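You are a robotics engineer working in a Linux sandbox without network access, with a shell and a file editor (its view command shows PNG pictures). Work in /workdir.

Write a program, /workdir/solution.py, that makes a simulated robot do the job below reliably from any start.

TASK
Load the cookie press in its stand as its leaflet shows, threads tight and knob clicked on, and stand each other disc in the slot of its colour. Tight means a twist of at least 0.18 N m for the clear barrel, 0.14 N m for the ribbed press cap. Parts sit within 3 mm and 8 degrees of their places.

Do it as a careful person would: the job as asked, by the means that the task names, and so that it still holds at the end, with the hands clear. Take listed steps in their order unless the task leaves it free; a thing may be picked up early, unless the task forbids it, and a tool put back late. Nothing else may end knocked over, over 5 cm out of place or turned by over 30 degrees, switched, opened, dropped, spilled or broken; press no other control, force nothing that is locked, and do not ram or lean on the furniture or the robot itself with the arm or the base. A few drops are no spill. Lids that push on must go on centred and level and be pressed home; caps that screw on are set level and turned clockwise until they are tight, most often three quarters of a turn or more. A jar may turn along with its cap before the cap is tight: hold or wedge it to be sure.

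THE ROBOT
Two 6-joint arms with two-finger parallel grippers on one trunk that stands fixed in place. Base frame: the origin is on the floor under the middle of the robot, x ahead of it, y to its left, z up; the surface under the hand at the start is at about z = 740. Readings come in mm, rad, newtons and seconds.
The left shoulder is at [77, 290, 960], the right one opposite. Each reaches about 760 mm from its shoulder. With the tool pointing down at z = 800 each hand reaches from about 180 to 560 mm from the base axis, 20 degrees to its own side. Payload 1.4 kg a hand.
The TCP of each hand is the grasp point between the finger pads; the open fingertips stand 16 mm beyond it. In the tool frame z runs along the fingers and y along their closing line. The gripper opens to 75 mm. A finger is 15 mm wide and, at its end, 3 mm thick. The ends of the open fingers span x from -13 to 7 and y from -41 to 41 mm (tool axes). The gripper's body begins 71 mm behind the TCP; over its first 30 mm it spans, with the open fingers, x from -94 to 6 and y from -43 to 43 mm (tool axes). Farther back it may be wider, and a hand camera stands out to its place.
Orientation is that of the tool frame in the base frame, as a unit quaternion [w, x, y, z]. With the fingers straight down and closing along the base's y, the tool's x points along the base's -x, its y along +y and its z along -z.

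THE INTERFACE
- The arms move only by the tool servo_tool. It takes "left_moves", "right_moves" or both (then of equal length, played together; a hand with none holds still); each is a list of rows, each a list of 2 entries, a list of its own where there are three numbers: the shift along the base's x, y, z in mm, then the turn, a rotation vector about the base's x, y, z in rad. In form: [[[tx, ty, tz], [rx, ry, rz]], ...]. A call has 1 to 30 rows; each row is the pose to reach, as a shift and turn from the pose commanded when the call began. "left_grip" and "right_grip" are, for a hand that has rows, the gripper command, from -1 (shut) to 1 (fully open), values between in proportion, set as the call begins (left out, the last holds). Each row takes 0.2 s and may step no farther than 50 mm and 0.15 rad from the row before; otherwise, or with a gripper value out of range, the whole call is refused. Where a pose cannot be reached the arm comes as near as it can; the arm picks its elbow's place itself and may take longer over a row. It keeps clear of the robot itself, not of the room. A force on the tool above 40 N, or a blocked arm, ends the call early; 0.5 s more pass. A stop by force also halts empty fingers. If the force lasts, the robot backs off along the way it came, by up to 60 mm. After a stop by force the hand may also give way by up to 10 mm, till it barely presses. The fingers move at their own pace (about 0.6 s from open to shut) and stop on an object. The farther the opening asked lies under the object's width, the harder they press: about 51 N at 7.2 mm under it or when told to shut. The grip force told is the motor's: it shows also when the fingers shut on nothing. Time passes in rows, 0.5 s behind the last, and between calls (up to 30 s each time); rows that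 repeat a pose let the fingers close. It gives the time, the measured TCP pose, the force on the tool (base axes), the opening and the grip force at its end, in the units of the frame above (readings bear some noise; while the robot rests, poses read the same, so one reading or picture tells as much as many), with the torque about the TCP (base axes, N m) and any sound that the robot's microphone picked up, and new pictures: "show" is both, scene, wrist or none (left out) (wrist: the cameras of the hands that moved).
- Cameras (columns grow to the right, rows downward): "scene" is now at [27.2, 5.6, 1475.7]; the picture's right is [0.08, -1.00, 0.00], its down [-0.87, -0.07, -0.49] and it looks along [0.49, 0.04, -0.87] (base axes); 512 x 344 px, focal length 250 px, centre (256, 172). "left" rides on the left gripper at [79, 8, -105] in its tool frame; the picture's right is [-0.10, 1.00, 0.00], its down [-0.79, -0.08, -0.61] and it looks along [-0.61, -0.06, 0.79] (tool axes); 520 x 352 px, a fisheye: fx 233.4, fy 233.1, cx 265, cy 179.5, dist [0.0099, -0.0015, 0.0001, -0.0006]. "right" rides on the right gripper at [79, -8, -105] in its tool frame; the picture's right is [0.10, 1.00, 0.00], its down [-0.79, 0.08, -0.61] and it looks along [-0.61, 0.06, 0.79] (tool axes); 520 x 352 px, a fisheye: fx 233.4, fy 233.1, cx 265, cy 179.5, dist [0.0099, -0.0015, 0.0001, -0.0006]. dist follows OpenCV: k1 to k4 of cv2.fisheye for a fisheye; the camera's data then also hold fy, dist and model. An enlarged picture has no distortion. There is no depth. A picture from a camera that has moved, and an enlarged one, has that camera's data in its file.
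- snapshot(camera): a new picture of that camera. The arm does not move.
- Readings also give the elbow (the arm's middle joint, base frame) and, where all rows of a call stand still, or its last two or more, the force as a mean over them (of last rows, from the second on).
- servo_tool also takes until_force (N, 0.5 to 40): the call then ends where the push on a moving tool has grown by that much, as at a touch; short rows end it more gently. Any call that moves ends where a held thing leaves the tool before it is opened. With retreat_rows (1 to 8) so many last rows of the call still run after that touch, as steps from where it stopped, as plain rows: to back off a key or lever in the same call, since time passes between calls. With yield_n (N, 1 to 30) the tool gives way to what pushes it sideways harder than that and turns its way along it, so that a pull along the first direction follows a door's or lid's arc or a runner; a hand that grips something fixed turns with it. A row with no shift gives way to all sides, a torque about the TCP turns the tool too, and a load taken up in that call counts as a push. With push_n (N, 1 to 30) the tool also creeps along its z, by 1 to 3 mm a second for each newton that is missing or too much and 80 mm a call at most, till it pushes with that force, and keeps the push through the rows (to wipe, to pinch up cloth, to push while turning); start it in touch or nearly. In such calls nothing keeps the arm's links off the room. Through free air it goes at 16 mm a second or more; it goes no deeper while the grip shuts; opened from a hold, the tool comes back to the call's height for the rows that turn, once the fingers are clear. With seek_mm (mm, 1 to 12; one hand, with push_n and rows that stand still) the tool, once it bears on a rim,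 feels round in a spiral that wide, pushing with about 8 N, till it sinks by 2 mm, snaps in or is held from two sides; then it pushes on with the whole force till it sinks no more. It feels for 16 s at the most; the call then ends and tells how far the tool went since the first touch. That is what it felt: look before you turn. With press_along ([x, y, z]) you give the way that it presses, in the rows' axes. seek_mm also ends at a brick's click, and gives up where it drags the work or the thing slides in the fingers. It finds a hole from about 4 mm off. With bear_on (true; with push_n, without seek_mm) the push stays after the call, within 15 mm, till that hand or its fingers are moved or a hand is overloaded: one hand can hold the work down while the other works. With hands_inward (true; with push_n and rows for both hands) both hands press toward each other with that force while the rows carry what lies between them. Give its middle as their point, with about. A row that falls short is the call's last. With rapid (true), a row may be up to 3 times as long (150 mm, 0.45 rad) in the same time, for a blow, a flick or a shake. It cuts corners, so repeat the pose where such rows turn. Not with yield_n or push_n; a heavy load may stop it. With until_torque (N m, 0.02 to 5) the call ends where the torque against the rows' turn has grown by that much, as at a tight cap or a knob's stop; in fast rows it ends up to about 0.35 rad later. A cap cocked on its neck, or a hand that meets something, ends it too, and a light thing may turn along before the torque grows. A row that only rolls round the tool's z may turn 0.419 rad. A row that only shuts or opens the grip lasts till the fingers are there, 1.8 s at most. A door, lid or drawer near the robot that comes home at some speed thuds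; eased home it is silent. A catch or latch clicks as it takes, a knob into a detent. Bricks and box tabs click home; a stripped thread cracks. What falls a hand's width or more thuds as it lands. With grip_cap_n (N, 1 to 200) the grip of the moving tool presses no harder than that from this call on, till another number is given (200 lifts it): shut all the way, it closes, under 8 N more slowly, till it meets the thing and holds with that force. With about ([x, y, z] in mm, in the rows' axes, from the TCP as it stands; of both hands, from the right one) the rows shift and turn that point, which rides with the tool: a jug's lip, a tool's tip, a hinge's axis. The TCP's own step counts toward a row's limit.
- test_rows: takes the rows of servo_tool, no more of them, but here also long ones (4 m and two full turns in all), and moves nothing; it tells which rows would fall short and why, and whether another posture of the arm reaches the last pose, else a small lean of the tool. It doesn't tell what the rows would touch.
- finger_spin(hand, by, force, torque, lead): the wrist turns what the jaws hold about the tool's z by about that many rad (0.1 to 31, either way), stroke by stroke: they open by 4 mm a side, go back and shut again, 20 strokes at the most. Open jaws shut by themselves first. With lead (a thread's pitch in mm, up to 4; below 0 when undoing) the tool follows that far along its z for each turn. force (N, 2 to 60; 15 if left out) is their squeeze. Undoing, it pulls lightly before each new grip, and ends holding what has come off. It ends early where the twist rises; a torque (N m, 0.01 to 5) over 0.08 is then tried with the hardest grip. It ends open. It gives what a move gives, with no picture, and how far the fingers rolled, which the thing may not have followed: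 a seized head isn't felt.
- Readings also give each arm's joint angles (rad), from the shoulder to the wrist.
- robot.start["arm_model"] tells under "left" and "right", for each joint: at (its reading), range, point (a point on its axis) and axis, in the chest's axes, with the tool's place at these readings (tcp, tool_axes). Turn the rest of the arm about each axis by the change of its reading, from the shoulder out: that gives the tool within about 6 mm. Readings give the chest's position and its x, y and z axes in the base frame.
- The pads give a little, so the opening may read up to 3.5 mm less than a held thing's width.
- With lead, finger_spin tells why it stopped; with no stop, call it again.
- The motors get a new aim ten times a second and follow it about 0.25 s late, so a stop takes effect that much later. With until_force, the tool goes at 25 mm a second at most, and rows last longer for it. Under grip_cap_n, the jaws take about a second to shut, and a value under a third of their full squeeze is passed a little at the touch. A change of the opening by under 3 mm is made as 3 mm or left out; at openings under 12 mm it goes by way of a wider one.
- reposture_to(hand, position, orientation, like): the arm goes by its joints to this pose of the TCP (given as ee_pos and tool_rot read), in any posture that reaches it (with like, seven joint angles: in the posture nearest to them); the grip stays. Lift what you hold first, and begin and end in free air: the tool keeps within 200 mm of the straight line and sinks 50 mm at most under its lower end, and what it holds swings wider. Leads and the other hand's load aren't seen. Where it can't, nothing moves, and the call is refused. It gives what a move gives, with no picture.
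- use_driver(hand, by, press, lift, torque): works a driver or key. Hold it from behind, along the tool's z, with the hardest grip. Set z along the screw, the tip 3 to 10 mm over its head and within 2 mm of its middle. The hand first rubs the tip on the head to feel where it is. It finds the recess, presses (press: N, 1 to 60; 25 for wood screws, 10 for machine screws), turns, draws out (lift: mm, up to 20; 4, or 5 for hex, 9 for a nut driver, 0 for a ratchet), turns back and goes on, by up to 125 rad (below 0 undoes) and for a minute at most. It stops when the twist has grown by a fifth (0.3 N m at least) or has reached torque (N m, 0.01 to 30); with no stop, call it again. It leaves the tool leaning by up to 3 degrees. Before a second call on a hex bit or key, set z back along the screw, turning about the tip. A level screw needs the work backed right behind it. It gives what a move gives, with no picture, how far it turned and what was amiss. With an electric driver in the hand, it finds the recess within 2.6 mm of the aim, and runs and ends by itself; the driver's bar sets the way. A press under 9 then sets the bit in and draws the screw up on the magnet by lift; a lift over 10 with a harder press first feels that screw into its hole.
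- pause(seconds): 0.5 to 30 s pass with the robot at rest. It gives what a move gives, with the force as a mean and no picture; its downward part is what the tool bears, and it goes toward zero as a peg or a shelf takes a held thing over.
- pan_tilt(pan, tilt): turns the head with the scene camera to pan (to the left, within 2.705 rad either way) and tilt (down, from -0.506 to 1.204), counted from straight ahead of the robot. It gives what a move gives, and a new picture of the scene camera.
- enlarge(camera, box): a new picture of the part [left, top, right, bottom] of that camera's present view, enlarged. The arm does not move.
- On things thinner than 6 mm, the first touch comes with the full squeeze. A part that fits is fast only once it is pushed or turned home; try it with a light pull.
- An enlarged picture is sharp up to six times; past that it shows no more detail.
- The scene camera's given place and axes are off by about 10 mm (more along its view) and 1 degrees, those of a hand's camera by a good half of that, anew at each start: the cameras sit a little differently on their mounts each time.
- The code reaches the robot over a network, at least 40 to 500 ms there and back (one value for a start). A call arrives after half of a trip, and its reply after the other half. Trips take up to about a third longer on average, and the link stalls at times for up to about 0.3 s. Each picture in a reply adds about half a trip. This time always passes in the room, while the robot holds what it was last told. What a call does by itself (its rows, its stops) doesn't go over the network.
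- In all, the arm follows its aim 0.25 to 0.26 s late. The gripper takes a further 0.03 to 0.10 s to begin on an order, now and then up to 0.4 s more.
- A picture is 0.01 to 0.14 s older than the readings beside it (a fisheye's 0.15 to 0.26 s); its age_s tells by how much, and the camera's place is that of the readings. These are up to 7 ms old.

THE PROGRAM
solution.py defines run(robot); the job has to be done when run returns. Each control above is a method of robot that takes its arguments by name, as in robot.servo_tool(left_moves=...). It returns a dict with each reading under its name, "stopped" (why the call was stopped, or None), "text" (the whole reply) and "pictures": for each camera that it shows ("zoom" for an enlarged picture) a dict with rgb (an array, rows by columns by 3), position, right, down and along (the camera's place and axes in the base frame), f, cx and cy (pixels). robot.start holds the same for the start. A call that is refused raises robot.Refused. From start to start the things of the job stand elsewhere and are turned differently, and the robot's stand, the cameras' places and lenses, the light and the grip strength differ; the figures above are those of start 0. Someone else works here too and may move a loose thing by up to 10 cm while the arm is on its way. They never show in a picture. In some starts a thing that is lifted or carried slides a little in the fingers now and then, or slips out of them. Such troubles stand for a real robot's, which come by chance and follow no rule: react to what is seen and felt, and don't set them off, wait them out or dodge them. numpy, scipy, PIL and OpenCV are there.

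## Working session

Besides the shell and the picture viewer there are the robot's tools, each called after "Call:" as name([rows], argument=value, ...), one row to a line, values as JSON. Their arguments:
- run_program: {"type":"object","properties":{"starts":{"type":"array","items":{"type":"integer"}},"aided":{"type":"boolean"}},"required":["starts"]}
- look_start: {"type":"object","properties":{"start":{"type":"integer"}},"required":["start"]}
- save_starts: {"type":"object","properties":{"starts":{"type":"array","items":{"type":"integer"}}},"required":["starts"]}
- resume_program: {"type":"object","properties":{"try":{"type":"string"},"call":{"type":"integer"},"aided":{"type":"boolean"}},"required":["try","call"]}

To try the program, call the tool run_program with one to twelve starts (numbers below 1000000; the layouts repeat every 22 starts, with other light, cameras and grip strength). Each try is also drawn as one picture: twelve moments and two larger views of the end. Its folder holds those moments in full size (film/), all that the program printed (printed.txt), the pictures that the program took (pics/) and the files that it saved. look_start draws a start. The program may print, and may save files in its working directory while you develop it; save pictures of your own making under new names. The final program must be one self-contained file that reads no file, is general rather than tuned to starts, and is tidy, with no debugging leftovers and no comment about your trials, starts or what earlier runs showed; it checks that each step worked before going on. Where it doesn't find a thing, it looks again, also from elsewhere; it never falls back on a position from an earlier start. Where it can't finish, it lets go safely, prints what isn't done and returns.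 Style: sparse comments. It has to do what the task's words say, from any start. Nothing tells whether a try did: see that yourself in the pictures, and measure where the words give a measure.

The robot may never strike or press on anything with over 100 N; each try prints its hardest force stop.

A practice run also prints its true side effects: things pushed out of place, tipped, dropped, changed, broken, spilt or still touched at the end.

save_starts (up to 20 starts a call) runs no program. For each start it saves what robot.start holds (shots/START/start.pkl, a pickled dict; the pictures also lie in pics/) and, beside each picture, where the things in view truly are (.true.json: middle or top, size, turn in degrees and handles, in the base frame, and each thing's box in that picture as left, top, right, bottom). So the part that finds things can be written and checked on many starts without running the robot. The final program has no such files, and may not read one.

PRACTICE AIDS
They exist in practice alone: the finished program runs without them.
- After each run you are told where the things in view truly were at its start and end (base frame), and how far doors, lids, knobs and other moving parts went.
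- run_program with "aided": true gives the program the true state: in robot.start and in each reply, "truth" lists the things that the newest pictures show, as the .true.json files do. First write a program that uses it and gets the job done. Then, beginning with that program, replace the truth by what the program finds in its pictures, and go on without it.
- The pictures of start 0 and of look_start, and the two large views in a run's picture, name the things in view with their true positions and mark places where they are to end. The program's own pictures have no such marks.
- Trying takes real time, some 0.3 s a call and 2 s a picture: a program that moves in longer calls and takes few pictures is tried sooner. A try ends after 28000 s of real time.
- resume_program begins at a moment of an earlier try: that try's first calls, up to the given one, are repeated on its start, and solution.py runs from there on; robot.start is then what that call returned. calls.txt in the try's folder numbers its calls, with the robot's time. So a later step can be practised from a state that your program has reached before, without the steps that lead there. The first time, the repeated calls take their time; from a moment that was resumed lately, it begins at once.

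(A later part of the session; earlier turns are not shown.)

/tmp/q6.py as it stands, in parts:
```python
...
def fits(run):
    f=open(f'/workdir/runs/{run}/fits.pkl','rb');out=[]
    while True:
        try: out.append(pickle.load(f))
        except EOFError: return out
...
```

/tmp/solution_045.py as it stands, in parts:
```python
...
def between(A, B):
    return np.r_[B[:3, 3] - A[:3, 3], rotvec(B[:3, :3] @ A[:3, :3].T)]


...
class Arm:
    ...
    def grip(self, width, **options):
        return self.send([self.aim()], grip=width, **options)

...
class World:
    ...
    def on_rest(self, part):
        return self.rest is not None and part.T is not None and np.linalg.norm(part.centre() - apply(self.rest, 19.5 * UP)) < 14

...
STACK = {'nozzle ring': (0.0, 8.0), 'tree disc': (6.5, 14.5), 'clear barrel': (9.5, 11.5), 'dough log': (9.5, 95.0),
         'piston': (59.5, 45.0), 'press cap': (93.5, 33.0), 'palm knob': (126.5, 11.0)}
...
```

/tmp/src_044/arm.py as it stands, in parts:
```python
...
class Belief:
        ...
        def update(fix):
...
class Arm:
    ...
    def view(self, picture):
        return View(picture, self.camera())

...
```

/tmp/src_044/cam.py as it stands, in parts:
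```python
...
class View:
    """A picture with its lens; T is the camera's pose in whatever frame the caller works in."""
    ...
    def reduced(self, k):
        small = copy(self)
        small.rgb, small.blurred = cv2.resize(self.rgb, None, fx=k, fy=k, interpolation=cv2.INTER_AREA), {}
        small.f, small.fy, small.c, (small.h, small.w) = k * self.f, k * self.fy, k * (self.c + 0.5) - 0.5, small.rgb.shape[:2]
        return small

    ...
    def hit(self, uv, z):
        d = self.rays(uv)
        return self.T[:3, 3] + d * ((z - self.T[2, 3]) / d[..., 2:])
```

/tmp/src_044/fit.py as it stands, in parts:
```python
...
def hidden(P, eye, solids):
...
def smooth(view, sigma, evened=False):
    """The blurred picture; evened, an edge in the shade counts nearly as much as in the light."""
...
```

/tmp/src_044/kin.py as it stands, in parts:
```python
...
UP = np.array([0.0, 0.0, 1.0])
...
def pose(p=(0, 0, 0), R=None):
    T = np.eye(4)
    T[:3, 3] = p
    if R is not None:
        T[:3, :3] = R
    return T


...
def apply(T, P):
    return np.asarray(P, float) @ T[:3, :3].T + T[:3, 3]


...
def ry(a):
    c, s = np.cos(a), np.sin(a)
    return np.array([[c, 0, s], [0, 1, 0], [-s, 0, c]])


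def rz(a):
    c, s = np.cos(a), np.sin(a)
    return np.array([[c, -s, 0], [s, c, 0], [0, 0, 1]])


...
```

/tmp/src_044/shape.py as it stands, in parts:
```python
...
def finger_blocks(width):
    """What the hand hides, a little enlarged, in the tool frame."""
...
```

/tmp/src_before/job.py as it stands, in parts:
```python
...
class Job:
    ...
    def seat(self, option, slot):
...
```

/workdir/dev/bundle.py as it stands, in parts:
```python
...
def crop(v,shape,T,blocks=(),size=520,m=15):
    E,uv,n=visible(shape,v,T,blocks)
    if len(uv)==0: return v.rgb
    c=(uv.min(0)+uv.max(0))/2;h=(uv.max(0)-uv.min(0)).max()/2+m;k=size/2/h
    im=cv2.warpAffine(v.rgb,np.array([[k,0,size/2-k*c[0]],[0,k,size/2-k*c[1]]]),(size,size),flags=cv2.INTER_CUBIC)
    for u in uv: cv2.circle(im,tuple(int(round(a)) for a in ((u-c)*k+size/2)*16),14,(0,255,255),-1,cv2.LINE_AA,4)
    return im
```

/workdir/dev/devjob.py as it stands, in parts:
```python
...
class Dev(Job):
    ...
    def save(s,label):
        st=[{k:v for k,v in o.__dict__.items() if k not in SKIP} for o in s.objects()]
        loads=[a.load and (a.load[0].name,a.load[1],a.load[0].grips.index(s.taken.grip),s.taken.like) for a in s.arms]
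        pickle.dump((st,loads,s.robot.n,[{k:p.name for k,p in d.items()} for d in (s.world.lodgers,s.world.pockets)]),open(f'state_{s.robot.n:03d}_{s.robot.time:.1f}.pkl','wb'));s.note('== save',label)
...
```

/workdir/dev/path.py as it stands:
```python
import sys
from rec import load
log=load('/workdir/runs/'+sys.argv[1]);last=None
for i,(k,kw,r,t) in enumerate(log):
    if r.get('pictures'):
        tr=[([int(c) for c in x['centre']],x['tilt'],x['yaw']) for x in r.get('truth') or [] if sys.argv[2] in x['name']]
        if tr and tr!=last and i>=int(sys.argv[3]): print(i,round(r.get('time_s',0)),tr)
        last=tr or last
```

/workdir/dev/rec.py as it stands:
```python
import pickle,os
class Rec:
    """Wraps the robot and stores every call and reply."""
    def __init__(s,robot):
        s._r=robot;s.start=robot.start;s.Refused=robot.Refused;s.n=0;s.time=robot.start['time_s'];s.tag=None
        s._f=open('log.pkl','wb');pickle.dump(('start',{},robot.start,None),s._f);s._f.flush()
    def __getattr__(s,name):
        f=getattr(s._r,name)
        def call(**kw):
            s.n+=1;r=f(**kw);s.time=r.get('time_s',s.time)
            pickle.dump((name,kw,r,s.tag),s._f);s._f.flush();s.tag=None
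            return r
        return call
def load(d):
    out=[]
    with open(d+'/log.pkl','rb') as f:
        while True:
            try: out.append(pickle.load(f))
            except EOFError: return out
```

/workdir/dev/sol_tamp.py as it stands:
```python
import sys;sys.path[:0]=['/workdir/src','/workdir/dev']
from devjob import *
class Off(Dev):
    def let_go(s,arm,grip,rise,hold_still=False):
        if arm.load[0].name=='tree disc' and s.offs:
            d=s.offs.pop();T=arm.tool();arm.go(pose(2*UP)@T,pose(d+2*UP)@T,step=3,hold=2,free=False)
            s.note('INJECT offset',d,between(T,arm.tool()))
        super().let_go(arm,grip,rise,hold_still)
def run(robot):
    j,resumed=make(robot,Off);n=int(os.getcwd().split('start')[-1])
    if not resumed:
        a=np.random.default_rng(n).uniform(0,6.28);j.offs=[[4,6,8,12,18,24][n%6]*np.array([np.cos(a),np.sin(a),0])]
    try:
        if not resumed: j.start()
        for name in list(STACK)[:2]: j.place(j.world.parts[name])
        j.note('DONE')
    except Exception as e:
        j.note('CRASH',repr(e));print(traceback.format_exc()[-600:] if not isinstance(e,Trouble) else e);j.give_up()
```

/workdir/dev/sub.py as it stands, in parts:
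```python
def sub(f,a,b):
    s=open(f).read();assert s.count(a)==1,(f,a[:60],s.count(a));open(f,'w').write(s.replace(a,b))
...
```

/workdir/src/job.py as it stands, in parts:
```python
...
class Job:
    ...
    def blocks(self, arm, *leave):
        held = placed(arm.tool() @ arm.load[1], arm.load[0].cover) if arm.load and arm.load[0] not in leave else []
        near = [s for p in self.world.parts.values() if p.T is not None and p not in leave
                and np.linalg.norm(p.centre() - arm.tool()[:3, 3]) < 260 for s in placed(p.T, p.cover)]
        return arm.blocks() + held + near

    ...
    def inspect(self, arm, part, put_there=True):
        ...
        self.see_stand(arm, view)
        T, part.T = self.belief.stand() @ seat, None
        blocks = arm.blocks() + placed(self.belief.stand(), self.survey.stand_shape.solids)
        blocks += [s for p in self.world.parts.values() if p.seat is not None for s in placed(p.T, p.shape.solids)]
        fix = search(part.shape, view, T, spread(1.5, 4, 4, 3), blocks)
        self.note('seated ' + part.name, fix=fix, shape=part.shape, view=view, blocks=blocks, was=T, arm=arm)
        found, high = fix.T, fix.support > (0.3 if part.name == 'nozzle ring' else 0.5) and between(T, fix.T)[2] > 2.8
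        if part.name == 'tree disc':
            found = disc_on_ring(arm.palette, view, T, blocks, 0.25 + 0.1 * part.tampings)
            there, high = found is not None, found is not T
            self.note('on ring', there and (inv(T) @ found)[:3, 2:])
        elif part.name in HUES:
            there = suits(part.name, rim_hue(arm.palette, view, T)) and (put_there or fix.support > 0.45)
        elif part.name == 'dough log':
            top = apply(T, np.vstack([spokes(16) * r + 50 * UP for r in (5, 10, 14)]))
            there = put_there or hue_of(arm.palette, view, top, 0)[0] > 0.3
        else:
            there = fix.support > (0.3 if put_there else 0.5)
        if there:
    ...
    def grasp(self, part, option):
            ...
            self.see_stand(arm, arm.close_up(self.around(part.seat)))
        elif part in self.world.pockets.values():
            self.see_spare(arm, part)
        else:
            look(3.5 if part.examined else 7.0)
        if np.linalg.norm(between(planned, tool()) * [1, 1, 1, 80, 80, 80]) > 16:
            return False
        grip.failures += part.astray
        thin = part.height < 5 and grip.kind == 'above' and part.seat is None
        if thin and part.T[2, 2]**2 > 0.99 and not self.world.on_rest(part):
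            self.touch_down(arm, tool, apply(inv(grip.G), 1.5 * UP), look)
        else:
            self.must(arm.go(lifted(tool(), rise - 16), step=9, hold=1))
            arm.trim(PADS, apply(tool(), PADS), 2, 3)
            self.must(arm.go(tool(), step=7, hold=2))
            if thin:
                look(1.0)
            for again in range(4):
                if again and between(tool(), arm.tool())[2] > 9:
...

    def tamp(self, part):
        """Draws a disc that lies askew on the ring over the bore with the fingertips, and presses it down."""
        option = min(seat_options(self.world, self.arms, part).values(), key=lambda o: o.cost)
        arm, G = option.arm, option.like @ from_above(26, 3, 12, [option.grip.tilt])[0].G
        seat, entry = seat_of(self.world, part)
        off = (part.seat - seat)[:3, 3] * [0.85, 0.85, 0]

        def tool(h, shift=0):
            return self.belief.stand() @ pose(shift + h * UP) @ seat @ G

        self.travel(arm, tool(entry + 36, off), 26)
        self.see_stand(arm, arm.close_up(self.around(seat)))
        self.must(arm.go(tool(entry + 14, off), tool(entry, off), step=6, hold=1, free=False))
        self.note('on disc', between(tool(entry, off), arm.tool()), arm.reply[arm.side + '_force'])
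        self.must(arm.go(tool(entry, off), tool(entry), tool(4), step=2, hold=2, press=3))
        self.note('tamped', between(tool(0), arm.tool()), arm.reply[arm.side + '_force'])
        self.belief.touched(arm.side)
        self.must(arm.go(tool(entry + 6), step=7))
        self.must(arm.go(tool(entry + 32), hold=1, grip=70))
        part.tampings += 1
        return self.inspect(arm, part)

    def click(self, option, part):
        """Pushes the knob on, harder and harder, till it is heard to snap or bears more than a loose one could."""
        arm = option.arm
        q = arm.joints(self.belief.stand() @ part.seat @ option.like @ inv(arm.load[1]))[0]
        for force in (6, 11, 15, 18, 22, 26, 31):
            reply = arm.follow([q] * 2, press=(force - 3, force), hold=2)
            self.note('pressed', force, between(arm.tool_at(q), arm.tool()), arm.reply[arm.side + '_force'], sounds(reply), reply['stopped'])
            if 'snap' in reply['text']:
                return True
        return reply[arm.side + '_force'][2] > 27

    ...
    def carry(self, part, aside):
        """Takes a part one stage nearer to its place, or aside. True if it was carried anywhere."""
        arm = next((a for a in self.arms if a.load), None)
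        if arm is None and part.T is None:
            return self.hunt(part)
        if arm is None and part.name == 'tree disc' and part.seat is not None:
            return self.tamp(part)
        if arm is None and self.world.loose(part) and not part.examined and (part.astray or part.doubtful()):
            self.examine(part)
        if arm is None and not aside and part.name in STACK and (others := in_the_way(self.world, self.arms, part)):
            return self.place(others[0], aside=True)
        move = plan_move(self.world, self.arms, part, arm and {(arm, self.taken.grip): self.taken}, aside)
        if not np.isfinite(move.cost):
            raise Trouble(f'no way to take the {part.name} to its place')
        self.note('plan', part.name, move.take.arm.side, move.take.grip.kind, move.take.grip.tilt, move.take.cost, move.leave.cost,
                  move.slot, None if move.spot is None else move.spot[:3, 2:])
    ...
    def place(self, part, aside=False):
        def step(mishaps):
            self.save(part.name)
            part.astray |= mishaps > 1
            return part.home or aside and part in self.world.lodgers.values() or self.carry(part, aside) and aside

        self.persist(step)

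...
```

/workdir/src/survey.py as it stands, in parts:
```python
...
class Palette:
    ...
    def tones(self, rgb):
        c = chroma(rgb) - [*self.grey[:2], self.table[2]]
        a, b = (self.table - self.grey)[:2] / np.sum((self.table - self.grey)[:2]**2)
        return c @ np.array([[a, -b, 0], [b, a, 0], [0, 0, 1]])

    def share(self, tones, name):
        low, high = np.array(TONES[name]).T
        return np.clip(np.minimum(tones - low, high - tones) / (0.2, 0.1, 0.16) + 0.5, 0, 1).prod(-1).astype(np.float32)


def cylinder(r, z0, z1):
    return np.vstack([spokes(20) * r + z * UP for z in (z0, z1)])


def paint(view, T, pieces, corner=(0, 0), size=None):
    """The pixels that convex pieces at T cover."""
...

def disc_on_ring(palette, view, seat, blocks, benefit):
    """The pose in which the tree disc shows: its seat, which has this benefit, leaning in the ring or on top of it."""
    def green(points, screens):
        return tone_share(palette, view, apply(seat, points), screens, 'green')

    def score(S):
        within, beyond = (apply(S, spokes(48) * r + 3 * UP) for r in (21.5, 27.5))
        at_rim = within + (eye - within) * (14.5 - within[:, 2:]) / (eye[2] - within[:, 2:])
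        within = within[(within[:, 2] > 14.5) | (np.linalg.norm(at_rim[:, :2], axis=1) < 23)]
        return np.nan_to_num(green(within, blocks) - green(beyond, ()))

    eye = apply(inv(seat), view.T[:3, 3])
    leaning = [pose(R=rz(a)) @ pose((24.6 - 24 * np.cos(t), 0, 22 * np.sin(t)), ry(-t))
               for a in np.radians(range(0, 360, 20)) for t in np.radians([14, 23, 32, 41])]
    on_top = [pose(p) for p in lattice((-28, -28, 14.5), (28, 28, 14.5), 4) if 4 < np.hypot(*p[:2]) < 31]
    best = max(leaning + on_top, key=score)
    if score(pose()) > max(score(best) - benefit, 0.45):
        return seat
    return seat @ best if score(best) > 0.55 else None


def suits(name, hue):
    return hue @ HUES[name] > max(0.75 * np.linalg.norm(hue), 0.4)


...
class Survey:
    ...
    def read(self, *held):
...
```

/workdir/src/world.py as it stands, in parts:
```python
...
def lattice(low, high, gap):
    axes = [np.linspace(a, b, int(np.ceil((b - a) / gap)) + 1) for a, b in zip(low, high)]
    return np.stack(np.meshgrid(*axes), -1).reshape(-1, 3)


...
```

```bash
cd /workdir && . dev/env && for s in 150 151 152 153 154 155; do echo == $s; grep -E "INJECT|on ring|on disc|tamped|TROUBLE|plan tree" runs/046_start$s/notes.txt | head -12 | cut -c1-150; python3 dev/path.py 046_start$s tree 48 | head -8 | tr '\n' ' '; echo; done
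```

```text
== 150
 38    68 plan tree disc left above 0 0.00 0.10 None None
 63    98 INJECT offset [4.0, 0.1, 0.0] [4.0 -0.4 3.6|-0.0 -0.1 -0.5]
 66   100 on ring [[0.0, 0.0], [0.0, 0.0], [1.0, 0.0]]
48 0 [([425, 74, 810], 0, -131.0)] 50 0 [([426, 75, 790], 0, -131.0)] 54 0 [([424, 77, 786], 0, -131.0)] 66 0 [([426, 76, 770], 0, -132.0)] 
== 151
 46    75 plan tree disc right above 8 0.38 0.38 None None
 80   121 INJECT offset [-6.0, 0.3, 0.0] [-5.5 -0.7 2.1|-0.1 0.2 -0.1]
 83   123 on ring False
 83   123 TROUBLE the tree disc is not down in its seat
 90   139 on ring False
 93   142 on ring False
 97   151 on ring False
100   155 on ring [[-0.3, 3.2], [0.6, -5.6], [0.8, 14.4]]
103   160 on disc [-0.4 0.1 2.6|0.1 -0.1 0.1] [-3.1, -1.8, 1.3]
104   163 tamped [3.9 3.2 8.2|0.5 -1.1 0.0] [3.1, 2.5, 6.6]
107   166 on ring False
110   176 on ring False
61 0 [([470, -71, 813], 1, -108.0)] 63 0 [([470, -68, 792], 1, -108.0)] 71 0 [([469, -67, 785], 1, -109.0)] 83 0 [([464, -69, 779], 41, -107.0)] 107 0 [([464, -69, 779], 34, -107.0)] 189 0 [([464, -69, 779], 33, -107.0)] 200 0 [([463, -69, 779], 33, -107.0)] 207 0 [([463, -69, 779], 33, -108.0)] 
== 152
 38    76 plan tree disc left above 52 1.49 1.69 None None
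 59   118 INJECT offset [1.6, 7.8, 0.0] [2.2 7.9 1.6|-0.0 0.1 0.4]
 62   121 on ring False
 62   121 TROUBLE the tree disc is not down in its seat
 69   141 on ring False
 72   145 on ring False
 76   156 on ring [[-0.5, 5.0], [0.4, -4.2], [0.8, 14.4]]
 79   163 on disc [1.4 1.7 3.3|0.3 -0.4 0.0] [-0.1, 0.8, 2.2]
 80   166 tamped [-0.9 -1.7 1.3|-0.3 0.3 0.1] [-0.3, 0.4, 3.4]
 83   170 on ring [[-0.0, 0.0], [0.0, 0.0], [1.0, 0.0]]
53 0 [([468, -164, 809], 1, -145.0)] 55 0 [([470, -163, 789], 0, -145.0)] 57 0 [([470, -162, 784], 0, -145.0)] 62 0 [([470, -158, 780], 43, -151.0)] 83 0 [([470, -163, 770], 0, -145.0)] 
== 153
 38    70 plan tree disc left above -12 0.15 0.24 None None
 64   110 INJECT offset [11.0, -4.8, 0.0] [12.2 -4.9 1.9|-0.1 -0.1 0.1]
 67   113 on ring [[0.0, 4.0], [-0.0, 12.0], [1.0, 14.5]]
 67   113 TROUBLE the tree disc is not down in its seat
 75   132 on disc [-1.2 -0.8 1.0|-0.1 0.2 -0.2] [-3.2, 1.1, 3.0]
 76   136 tamped [6.8 -3.7 14.1|-0.5 -1.6 0.0] [2.3, -1.1, 11.7]
 79   139 on ring [[-0.1, 0.7], [-0.5, 4.2], [0.8, 11.7]]
 82   144 on disc [-0.0 0.5 1.1|0.2 -0.2 -0.1] [0.0, -1.2, 2.4]
 83   147 tamped [1.8 0.9 10.4|0.2 -0.1 0.4] [3.3, -4.0, 9.7]
 86   149 on ring [[0.0, 0.0], [-0.0, 0.0], [1.0, 0.0]]
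49 0 [([368, 72, 812], 1, -83.0)] 51 0 [([367, 70, 792], 1, -83.0)] 59 0 [([364, 71, 787], 0, -82.0)] 67 0 [([377, 65, 784], 0, -82.0)] 79 0 [([369, 69, 779], 33, -86.0)] 86 0 [([368, 69, 778], 25, -83.0)] 
== 154
 50    76 plan tree disc left above 24 0.42 0.99 None None
 78   115 INJECT offset [-15.6, -9.0, 0.0] [-15.4 -8.7 2.4|-0.2 0.2 -0.2]
 81   118 on ring [[0.0, 8.0], [-0.0, -16.0], [1.0, 14.5]]
 81   118 TROUBLE the tree disc is not down in its seat
 89   137 on disc [-0.2 1.2 1.8|0.3 -0.2 -0.1] [0.6, 0.5, 2.9]
 90   141 tamped [-11.2 -4.3 14.7|-1.2 2.1 0.3] [-0.8, 1.2, 10.2]
 93   144 on ring [[0.0, 8.0], [0.0, -16.0], [1.0, 14.5]]
 96   148 on disc [-0.6 0.9 1.2|-0.1 -0.1 0.3] [2.5, 1.5, 3.0]
 97   152 tamped [-10.3 -3.8 14.5|-1.1 2.1 0.2] [-0.1, 0.8, 11.0]
100   155 on ring [[0.0, 0.0], [-0.0, 0.0], [1.0, 0.0]]
61 0 [([446, -54, 812], 1, 175.0)] 63 0 [([446, -56, 788], 1, 175.0)] 70 0 [([446, -57, 786], 0, 175.0)] 81 0 [([429, -64, 784], 0, 174.0)] 93 0 [([431, -63, 784], 0, 175.0)] 100 0 [([435, -62, 784], 0, 174.0)] 
== 155
 41    70 plan tree disc left above 38 1.07 1.50 None None
 71   106 INJECT offset [-9.0, 22.2, 0.0] [-8.8 21.7 2.9|-0.1 -0.1 0.3]
 74   109 on ring [[0.0, -20.0], [-0.0, -16.0], [1.0, 14.5]]
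 74   109 TROUBLE the tree disc is not down in its seat
 82   130 on disc [1.6 1.0 1.7|-0.0 0.1 0.1] [0.3, -0.9, 2.1]
 83   134 tamped [0.5 -4.2 6.9|-0.2 -0.6 -0.5] [-1.5, -0.5, 5.0]
 86   137 on ring [[0.0, -20.0], [0.0, -16.0], [1.0, 14.5]]
 89   142 on disc [0.8 -0.4 1.9|-0.0 -0.0 -0.1] [0.4, -1.5, 1.8]
 90   146 tamped [4.6 3.1 14.4|0.9 -1.1 0.7] [-1.5, 0.8, 8.1]
 93   149 on ring [[0.0, 0.0], [0.0, 0.0], [1.0, 0.0]]
54 0 [([633, 188, 810], 0, -87.0)] 56 0 [([634, 186, 790], 0, -88.0)] 62 0 [([635, 185, 787], 0, -88.0)] 74 0 [([625, 208, 784], 0, -88.0)] 86 0 [([624, 207, 784], 0, -81.0)] 93 0 [([634, 186, 770], 0, -75.0)] 
```

```bash
cd /workdir && . dev/env && cat > /tmp/q12.py <<'E'
import sys
from devjob import *
ims=[]
for a in sys.argv[1:]:
    run,ns=a.split(':');ns=[int(n) for n in ns.split(',')]
    with open(f'/workdir/runs/{run}/fits.pkl','rb') as f:
        while True:
            try: n,name,vd,T,was,blocks,x=pickle.load(f)
            except EOFError: break
            if name=='seated tree disc' and n in ns:
                v=View.__new__(View);v.__dict__.update(vd);uv=v.px(apply(was,cylinder(45,0,25)));c=uv.mean(0);h=np.ptp(uv,axis=0).max()/2
                im=Image.fromarray(v.rgb).crop((*(c-h),*(c+h))).resize((260,260));ims.append(im)
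W=Image.new('RGB',(260*min(len(ims),5),260*((len(ims)+4)//5)))
for i,im in enumerate(ims): W.paste(im,(260*(i%5),260*(i//5)))
W.save('/tmp/a.png')
E
python3 /tmp/q12.py 046_start151:83,90,93,97,100 046_start152:62,69,72,76 046_start154:100
```

```text
(no output)
```

View /tmp/a.png

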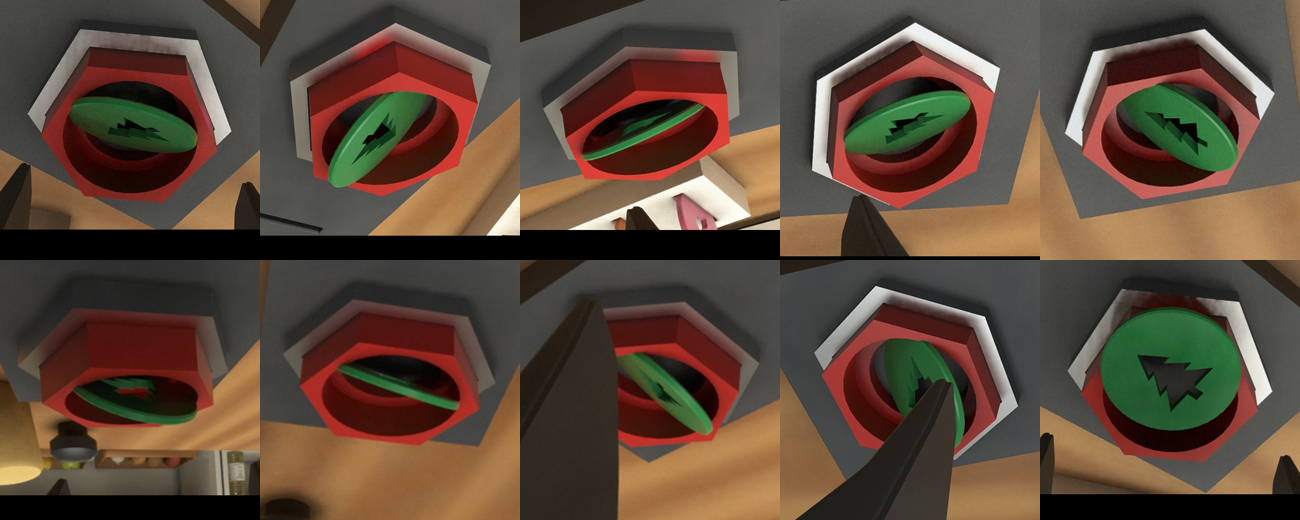

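```bash
cd /workdir && . dev/env && python3 - <<'E'
s=open('src/survey.py').read()
a=s.index('def disc_on_ring');b=s.index('def suits(')
s=s[:a]+'''def disc_on_ring(palette, view, seat, blocks):
    """The pose that best explains the tree disc's outline: its seat, leaning in the ring, or on top of the ring."""
    def overlap(S):
        body = apply(S, cylinder(24, 0, 3))
        shown = paint(small, seat, [body]) * bore
        if body[:, 2].max() > 14:
            shown = np.maximum(shown, paint(small, seat, [body[body[:, 2] > 14]]))
        return (np.minimum(shown, green) * clear).sum() / ((np.maximum(shown, green) * clear).sum() + 1)

    small = view.reduced(min(1.5 * np.linalg.norm(view.T[:3, 3] - seat[:3, 3]) / view.f, 1))
    bore = paint(small, seat, [cylinder(24.6, 14.5, 14.5)])
    clear = ~hidden(small.hit(np.indices((small.w, small.h)).T, seat[2, 3] + 14.5).reshape(-1, 3), small.T[:3, 3], blocks)
    clear = clear.reshape(bore.shape)
    green = (palette.share(palette.tones(smooth(small, 0.6)), 'green') > 0.4) * paint(small, seat, [cylinder(58, 0, 24)])
    pixels = np.argwhere(cv2.morphologyEx(green, cv2.MORPH_OPEN, np.ones((2, 2))) > 0.5)[:, ::-1].astype(np.int32)
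    if len(pixels) < 20:
        return None
    green = cv2.fillConvexPoly(0 * green, cv2.convexHull(pixels), 1)
    leaning = [pose(R=rz(a)) @ pose((min(6 * t, 4.3), 0, min(24 * t, 11)), ry(-t)) @ pose(-1.5 * UP)
               for a in np.radians(range(0, 360, 15)) for t in np.radians([24, 30, 36, 42, 48])]
    on_top = [pose(p) for p in lattice((-30, -30, 14.5), (30, 30, 14.5), 3) if 5 < np.hypot(*p[:2]) < 31]
    best = max(leaning + on_top, key=overlap)
    disc_on_ring.last = overlap(pose()), max(map(overlap, leaning)), max(map(overlap, on_top)), best
    if overlap(pose()) > max(overlap(best) - 0.1, 0.45):
        return seat
    return seat @ best if overlap(best) > 0.45 else None


'''+s[b:]
open('src/survey.py','w').write(s)
E
grep -n "def hit" -A6 src/cam.py; grep -n "def hidden" -A14 src/*.py | head -30
cat > /tmp/q10.py <<'E'
import json,sys
from devjob import *
for d in sorted(glob.glob('/workdir/runs/'+sys.argv[1])):
    if not os.path.exists(d+'/fits.pkl') or not glob.glob(d+'/state_*'): continue
    st=pickle.load(open(sorted(glob.glob(d+'/state_*'))[-1],'rb'))[0]
    with open(d+'/fits.pkl','rb') as f:
        while True:
            try: n,name,vd,T,was,blocks,x=pickle.load(f)
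            except EOFError: break
            if name!='seated tree disc' or '151' in d and n>130: continue
            v=View.__new__(View);v.__dict__.update(vd)
            pal=st[4 if str(x['arm']['side'])=='left' else 5]['palette']
            t=time.time();disc_on_ring.last=(0,0,0,pose());r=disc_on_ring(pal,v,was,blocks[:len(finger_blocks(50))]);a,b,c,S=disc_on_ring.last
            print(os.path.basename(d),n,'flat' if r is was else 'none' if r is None else 'OFF','%.2f %.2f %.2f'%(a,b,c),'%.0f'%np.degrees(np.arccos(S[2,2])),apply(S,1.5*UP).round(),'%.1fs'%(time.time()-t),flush=True)
E
python3 /tmp/q10.py '046*'; python3 /tmp/q10.py '0[34][0-57-9]*' > /tmp/q10.txt;  python3 /tmp/q10.py '036*' >> /tmp/q10.txt; grep -v flat /tmp/q10.txt; grep flat /tmp/q10.txt | awk '{m=($5>$6?$5:$6); print $4-m, $0}' | sort -n | head -6; grep flat /tmp/q10.txt | awk '{print $4}' | sort -n | head -12 | tr '\n' ' '
```

```text
49:    def hit(self, uv, z):
50-        d = self.rays(uv)
51-        return self.T[:3, 3] + d * ((z - self.T[2, 3]) / d[..., 2:])
src/fit.py:78:def hidden(P, eye, solids):
src/fit.py-79-    out = np.zeros(len(P), bool)
src/fit.py-80-    for s in solids:
src/fit.py-81-        a = s[:, :3] @ eye + s[:, 3]
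src/fit.py-82-        b = (P - eye) @ s[:, :3].T
src/fit.py-83-        t = -a / np.where(np.abs(b) < 1e-9, 1e-9, b)
src/fit.py-84-        enter = np.where(b < 0, t, 0).max(1)
src/fit.py-85-        leave = np.where(b >= 0, t, 1).min(1)
src/fit.py-86-        out |= np.maximum(enter, 0) < np.minimum(leave, 1)
src/fit.py-87-    return out
src/fit.py-88-
src/fit.py-89-
src/fit.py-90-def in_picture(view, T, E, blocks):
src/fit.py-91-    """The edges of a part at T that the view can see, with their pixels and pixel normals."""
src/fit.py-92-    eye = view.T[:3, 3]
046_start150 66 flat 0.91 0.85 0.69 24 [-2. -2. 10.] 0.2s
046_start151 83 OFF 0.45 0.85 0.34 42 [ 1. -4. 11.] 0.2s
046_start151 90 OFF 0.46 0.83 0.43 42 [ 1. -4. 11.] 0.2s
046_start151 93 OFF 0.33 0.54 0.22 42 [ 1. -4. 11.] 0.2s
046_start151 97 OFF 0.52 0.87 0.39 42 [ 1. -4. 11.] 0.3s
046_start151 100 OFF 0.54 0.93 0.51 42 [ 1. -4. 11.] 0.3s
046_start151 107 OFF 0.66 0.89 0.49 36 [ 1. -4. 11.] 0.2s
046_start151 110 OFF 0.58 0.89 0.58 36 [ 2. -3. 11.] 0.2s
046_start151 113 OFF 0.28 0.69 0.17 36 [ 2. -3. 11.] 0.2s
046_start151 117 OFF 0.67 0.90 0.50 36 [ 2. -3. 11.] 0.2s
046_start151 120 OFF 0.60 0.87 0.56 36 [ 2. -3. 11.] 0.3s
046_start151 127 OFF 0.66 0.89 0.49 36 [ 2. -3. 11.] 0.2s
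046_start151 130 OFF 0.58 0.89 0.58 36 [ 2. -3. 11.] 0.2s
046_start152 62 OFF 0.26 0.68 0.54 42 [ 4. -1. 11.] 0.2s
046_start152 69 OFF 0.22 0.61 0.15 42 [ 4. -1. 11.] 0.2s
046_start152 72 OFF 0.37 0.80 0.38 42 [ 4. -1. 11.] 0.3s
046_start152 76 OFF 0.41 0.84 0.33 42 [ 4. -1. 11.] 0.4s
046_start152 83 flat 0.91 0.88 0.68 24 [-1.  2. 10.] 0.2s
046_start153 67 OFF 0.38 0.61 0.94 0 [  6.  12.  16.] 0.2s
046_start153 79 OFF 0.64 0.96 0.88 42 [  1.   4.  11.] 0.2s
046_start153 86 OFF 0.70 0.96 0.83 30 [  1.   3.  11.] 0.2s
046_start154 81 OFF 0.32 0.50 0.96 0 [  9. -15.  16.] 0.4s
046_start154 93 OFF 0.55 0.55 0.91 0 [  9. -12.  16.] 0.2s
046_start154 100 OFF 0.66 0.60 0.94 0 [ 6. -9. 16.] 0.2s
046_start155 74 OFF 0.22 0.35 0.95 0 [-21. -12.  16.] 0.3s
046_start155 86 OFF 0.10 0.37 0.91 0 [-21.  -9.  16.] 0.2s
046_start155 93 flat 0.83 0.76 0.44 48 [-0. -4. 11.] 0.2s
037_start96 60 none 0.00 0.00 0.41 0 [ 30.   6.  16.] 0.2s
041_start115 100 OFF 0.52 0.74 0.94 0 [ 9. -3. 16.] 0.2s
041_start115 110 OFF 0.39 0.66 0.89 0 [12. -3. 16.] 0.2s
041_start115 121 OFF 0.39 0.66 0.89 0 [12. -3. 16.] 0.2s
041_start115 132 OFF 0.52 0.74 0.94 0 [ 9. -3. 16.] 0.2s
041_start115 142 OFF 0.39 0.66 0.89 0 [12. -3. 16.] 0.2s
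041_start121 65 none 0.00 0.00 0.00 0 [ 0.  0.  2.] 0.0s
044_start137 53 OFF 0.31 0.32 0.91 0 [-21.  -9.  16.] 0.2s
044_start139 55 none 0.00 0.00 0.00 0 [ 0.  0.  2.] 0.0s
044_start145 54 none 0.00 0.00 0.00 0 [ 0.  0.  2.] 0.0s
0.03 038_start106 72 flat 0.90 0.87 0.67 24 [-1. -2. 10.] 0.2s
0.05 036_start85 72 flat 0.91 0.86 0.67 24 [ 1. -2. 10.] 0.2s
0.05 036_start91 79 flat 0.91 0.86 0.72 24 [ 1. -2. 10.] 0.2s
0.05 038_start109 66 flat 0.90 0.85 0.75 24 [-2. -1. 10.] 0.1s
0.05 041_start114 67 flat 0.92 0.87 0.71 24 [-1. -2. 10.] 0.2s
0.05 044_start135 61 flat 0.91 0.86 0.72 24 [ 1. -2. 10.] 0.2s
0.51 0.52 0.70 0.75 0.79 0.80 0.81 0.81 0.89 0.90 0.90 0.90 
```

```bash
cd /workdir && . dev/env && python3 - <<'E'
from sub import sub
s=open('src/job.py').read()
a=s.index('    def tamp(self');b=s.index('    def click(self')
open('/tmp/tamp.txt','w').write(s[a:b])
open('src/job.py','w').write(s[:a]+s[b:])
sub('src/job.py','''        if arm is None and part.name == 'tree disc' and part.seat is not None:
            return self.tamp(part)
''','')
sub('src/job.py','''            found = disc_on_ring(arm.palette, view, T, blocks, 0.25 + 0.1 * part.tampings)
            there, high = found is not None, found is not T
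''','''            found = disc_on_ring(arm.palette, view, T, arm.blocks())
            there = found is not None
            high = there and between(T, found)[2] > 13
''')
sub('src/job.py','''        thin = part.height < 5 and grip.kind == 'above' and part.seat is None
        if thin and part.T[2, 2]**2 > 0.99 and not self.world.on_rest(part):
''','''        thin = part.height < 5 and grip.kind == 'above' and (part.seat is None or part.name == 'tree disc')
        if thin and part.seat is None and part.T[2, 2]**2 > 0.99 and not self.world.on_rest(part):
''')
sub('src/survey.py','''    disc_on_ring.last = overlap(pose()), max(map(overlap, leaning)), max(map(overlap, on_top)), best
    if overlap(pose()) > max(overlap(best) - 0.1, 0.45):
''','''    if overlap(pose()) > max(overlap(best) - 0.1, 0.3):
''')
s=open('dev/sol_tamp.py').read()
s=s.replace("[4,6,8,12,18,24][n%6]","[6,7,8,6.5,7.5,12,17,23][n%8]").replace("        for name in list(STACK)[:2]: j.place(j.world.parts[name])\n","        for name in list(STACK)[:3 if n%8<5 else 2]: j.place(j.world.parts[name])\n")
open('dev/sol_tamp.py','w').write(s)
E
cp dev/sol_tamp.py solution.py
cp /tmp/solution_045.py dev/solution_045.py
```

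```text
(no output)
```

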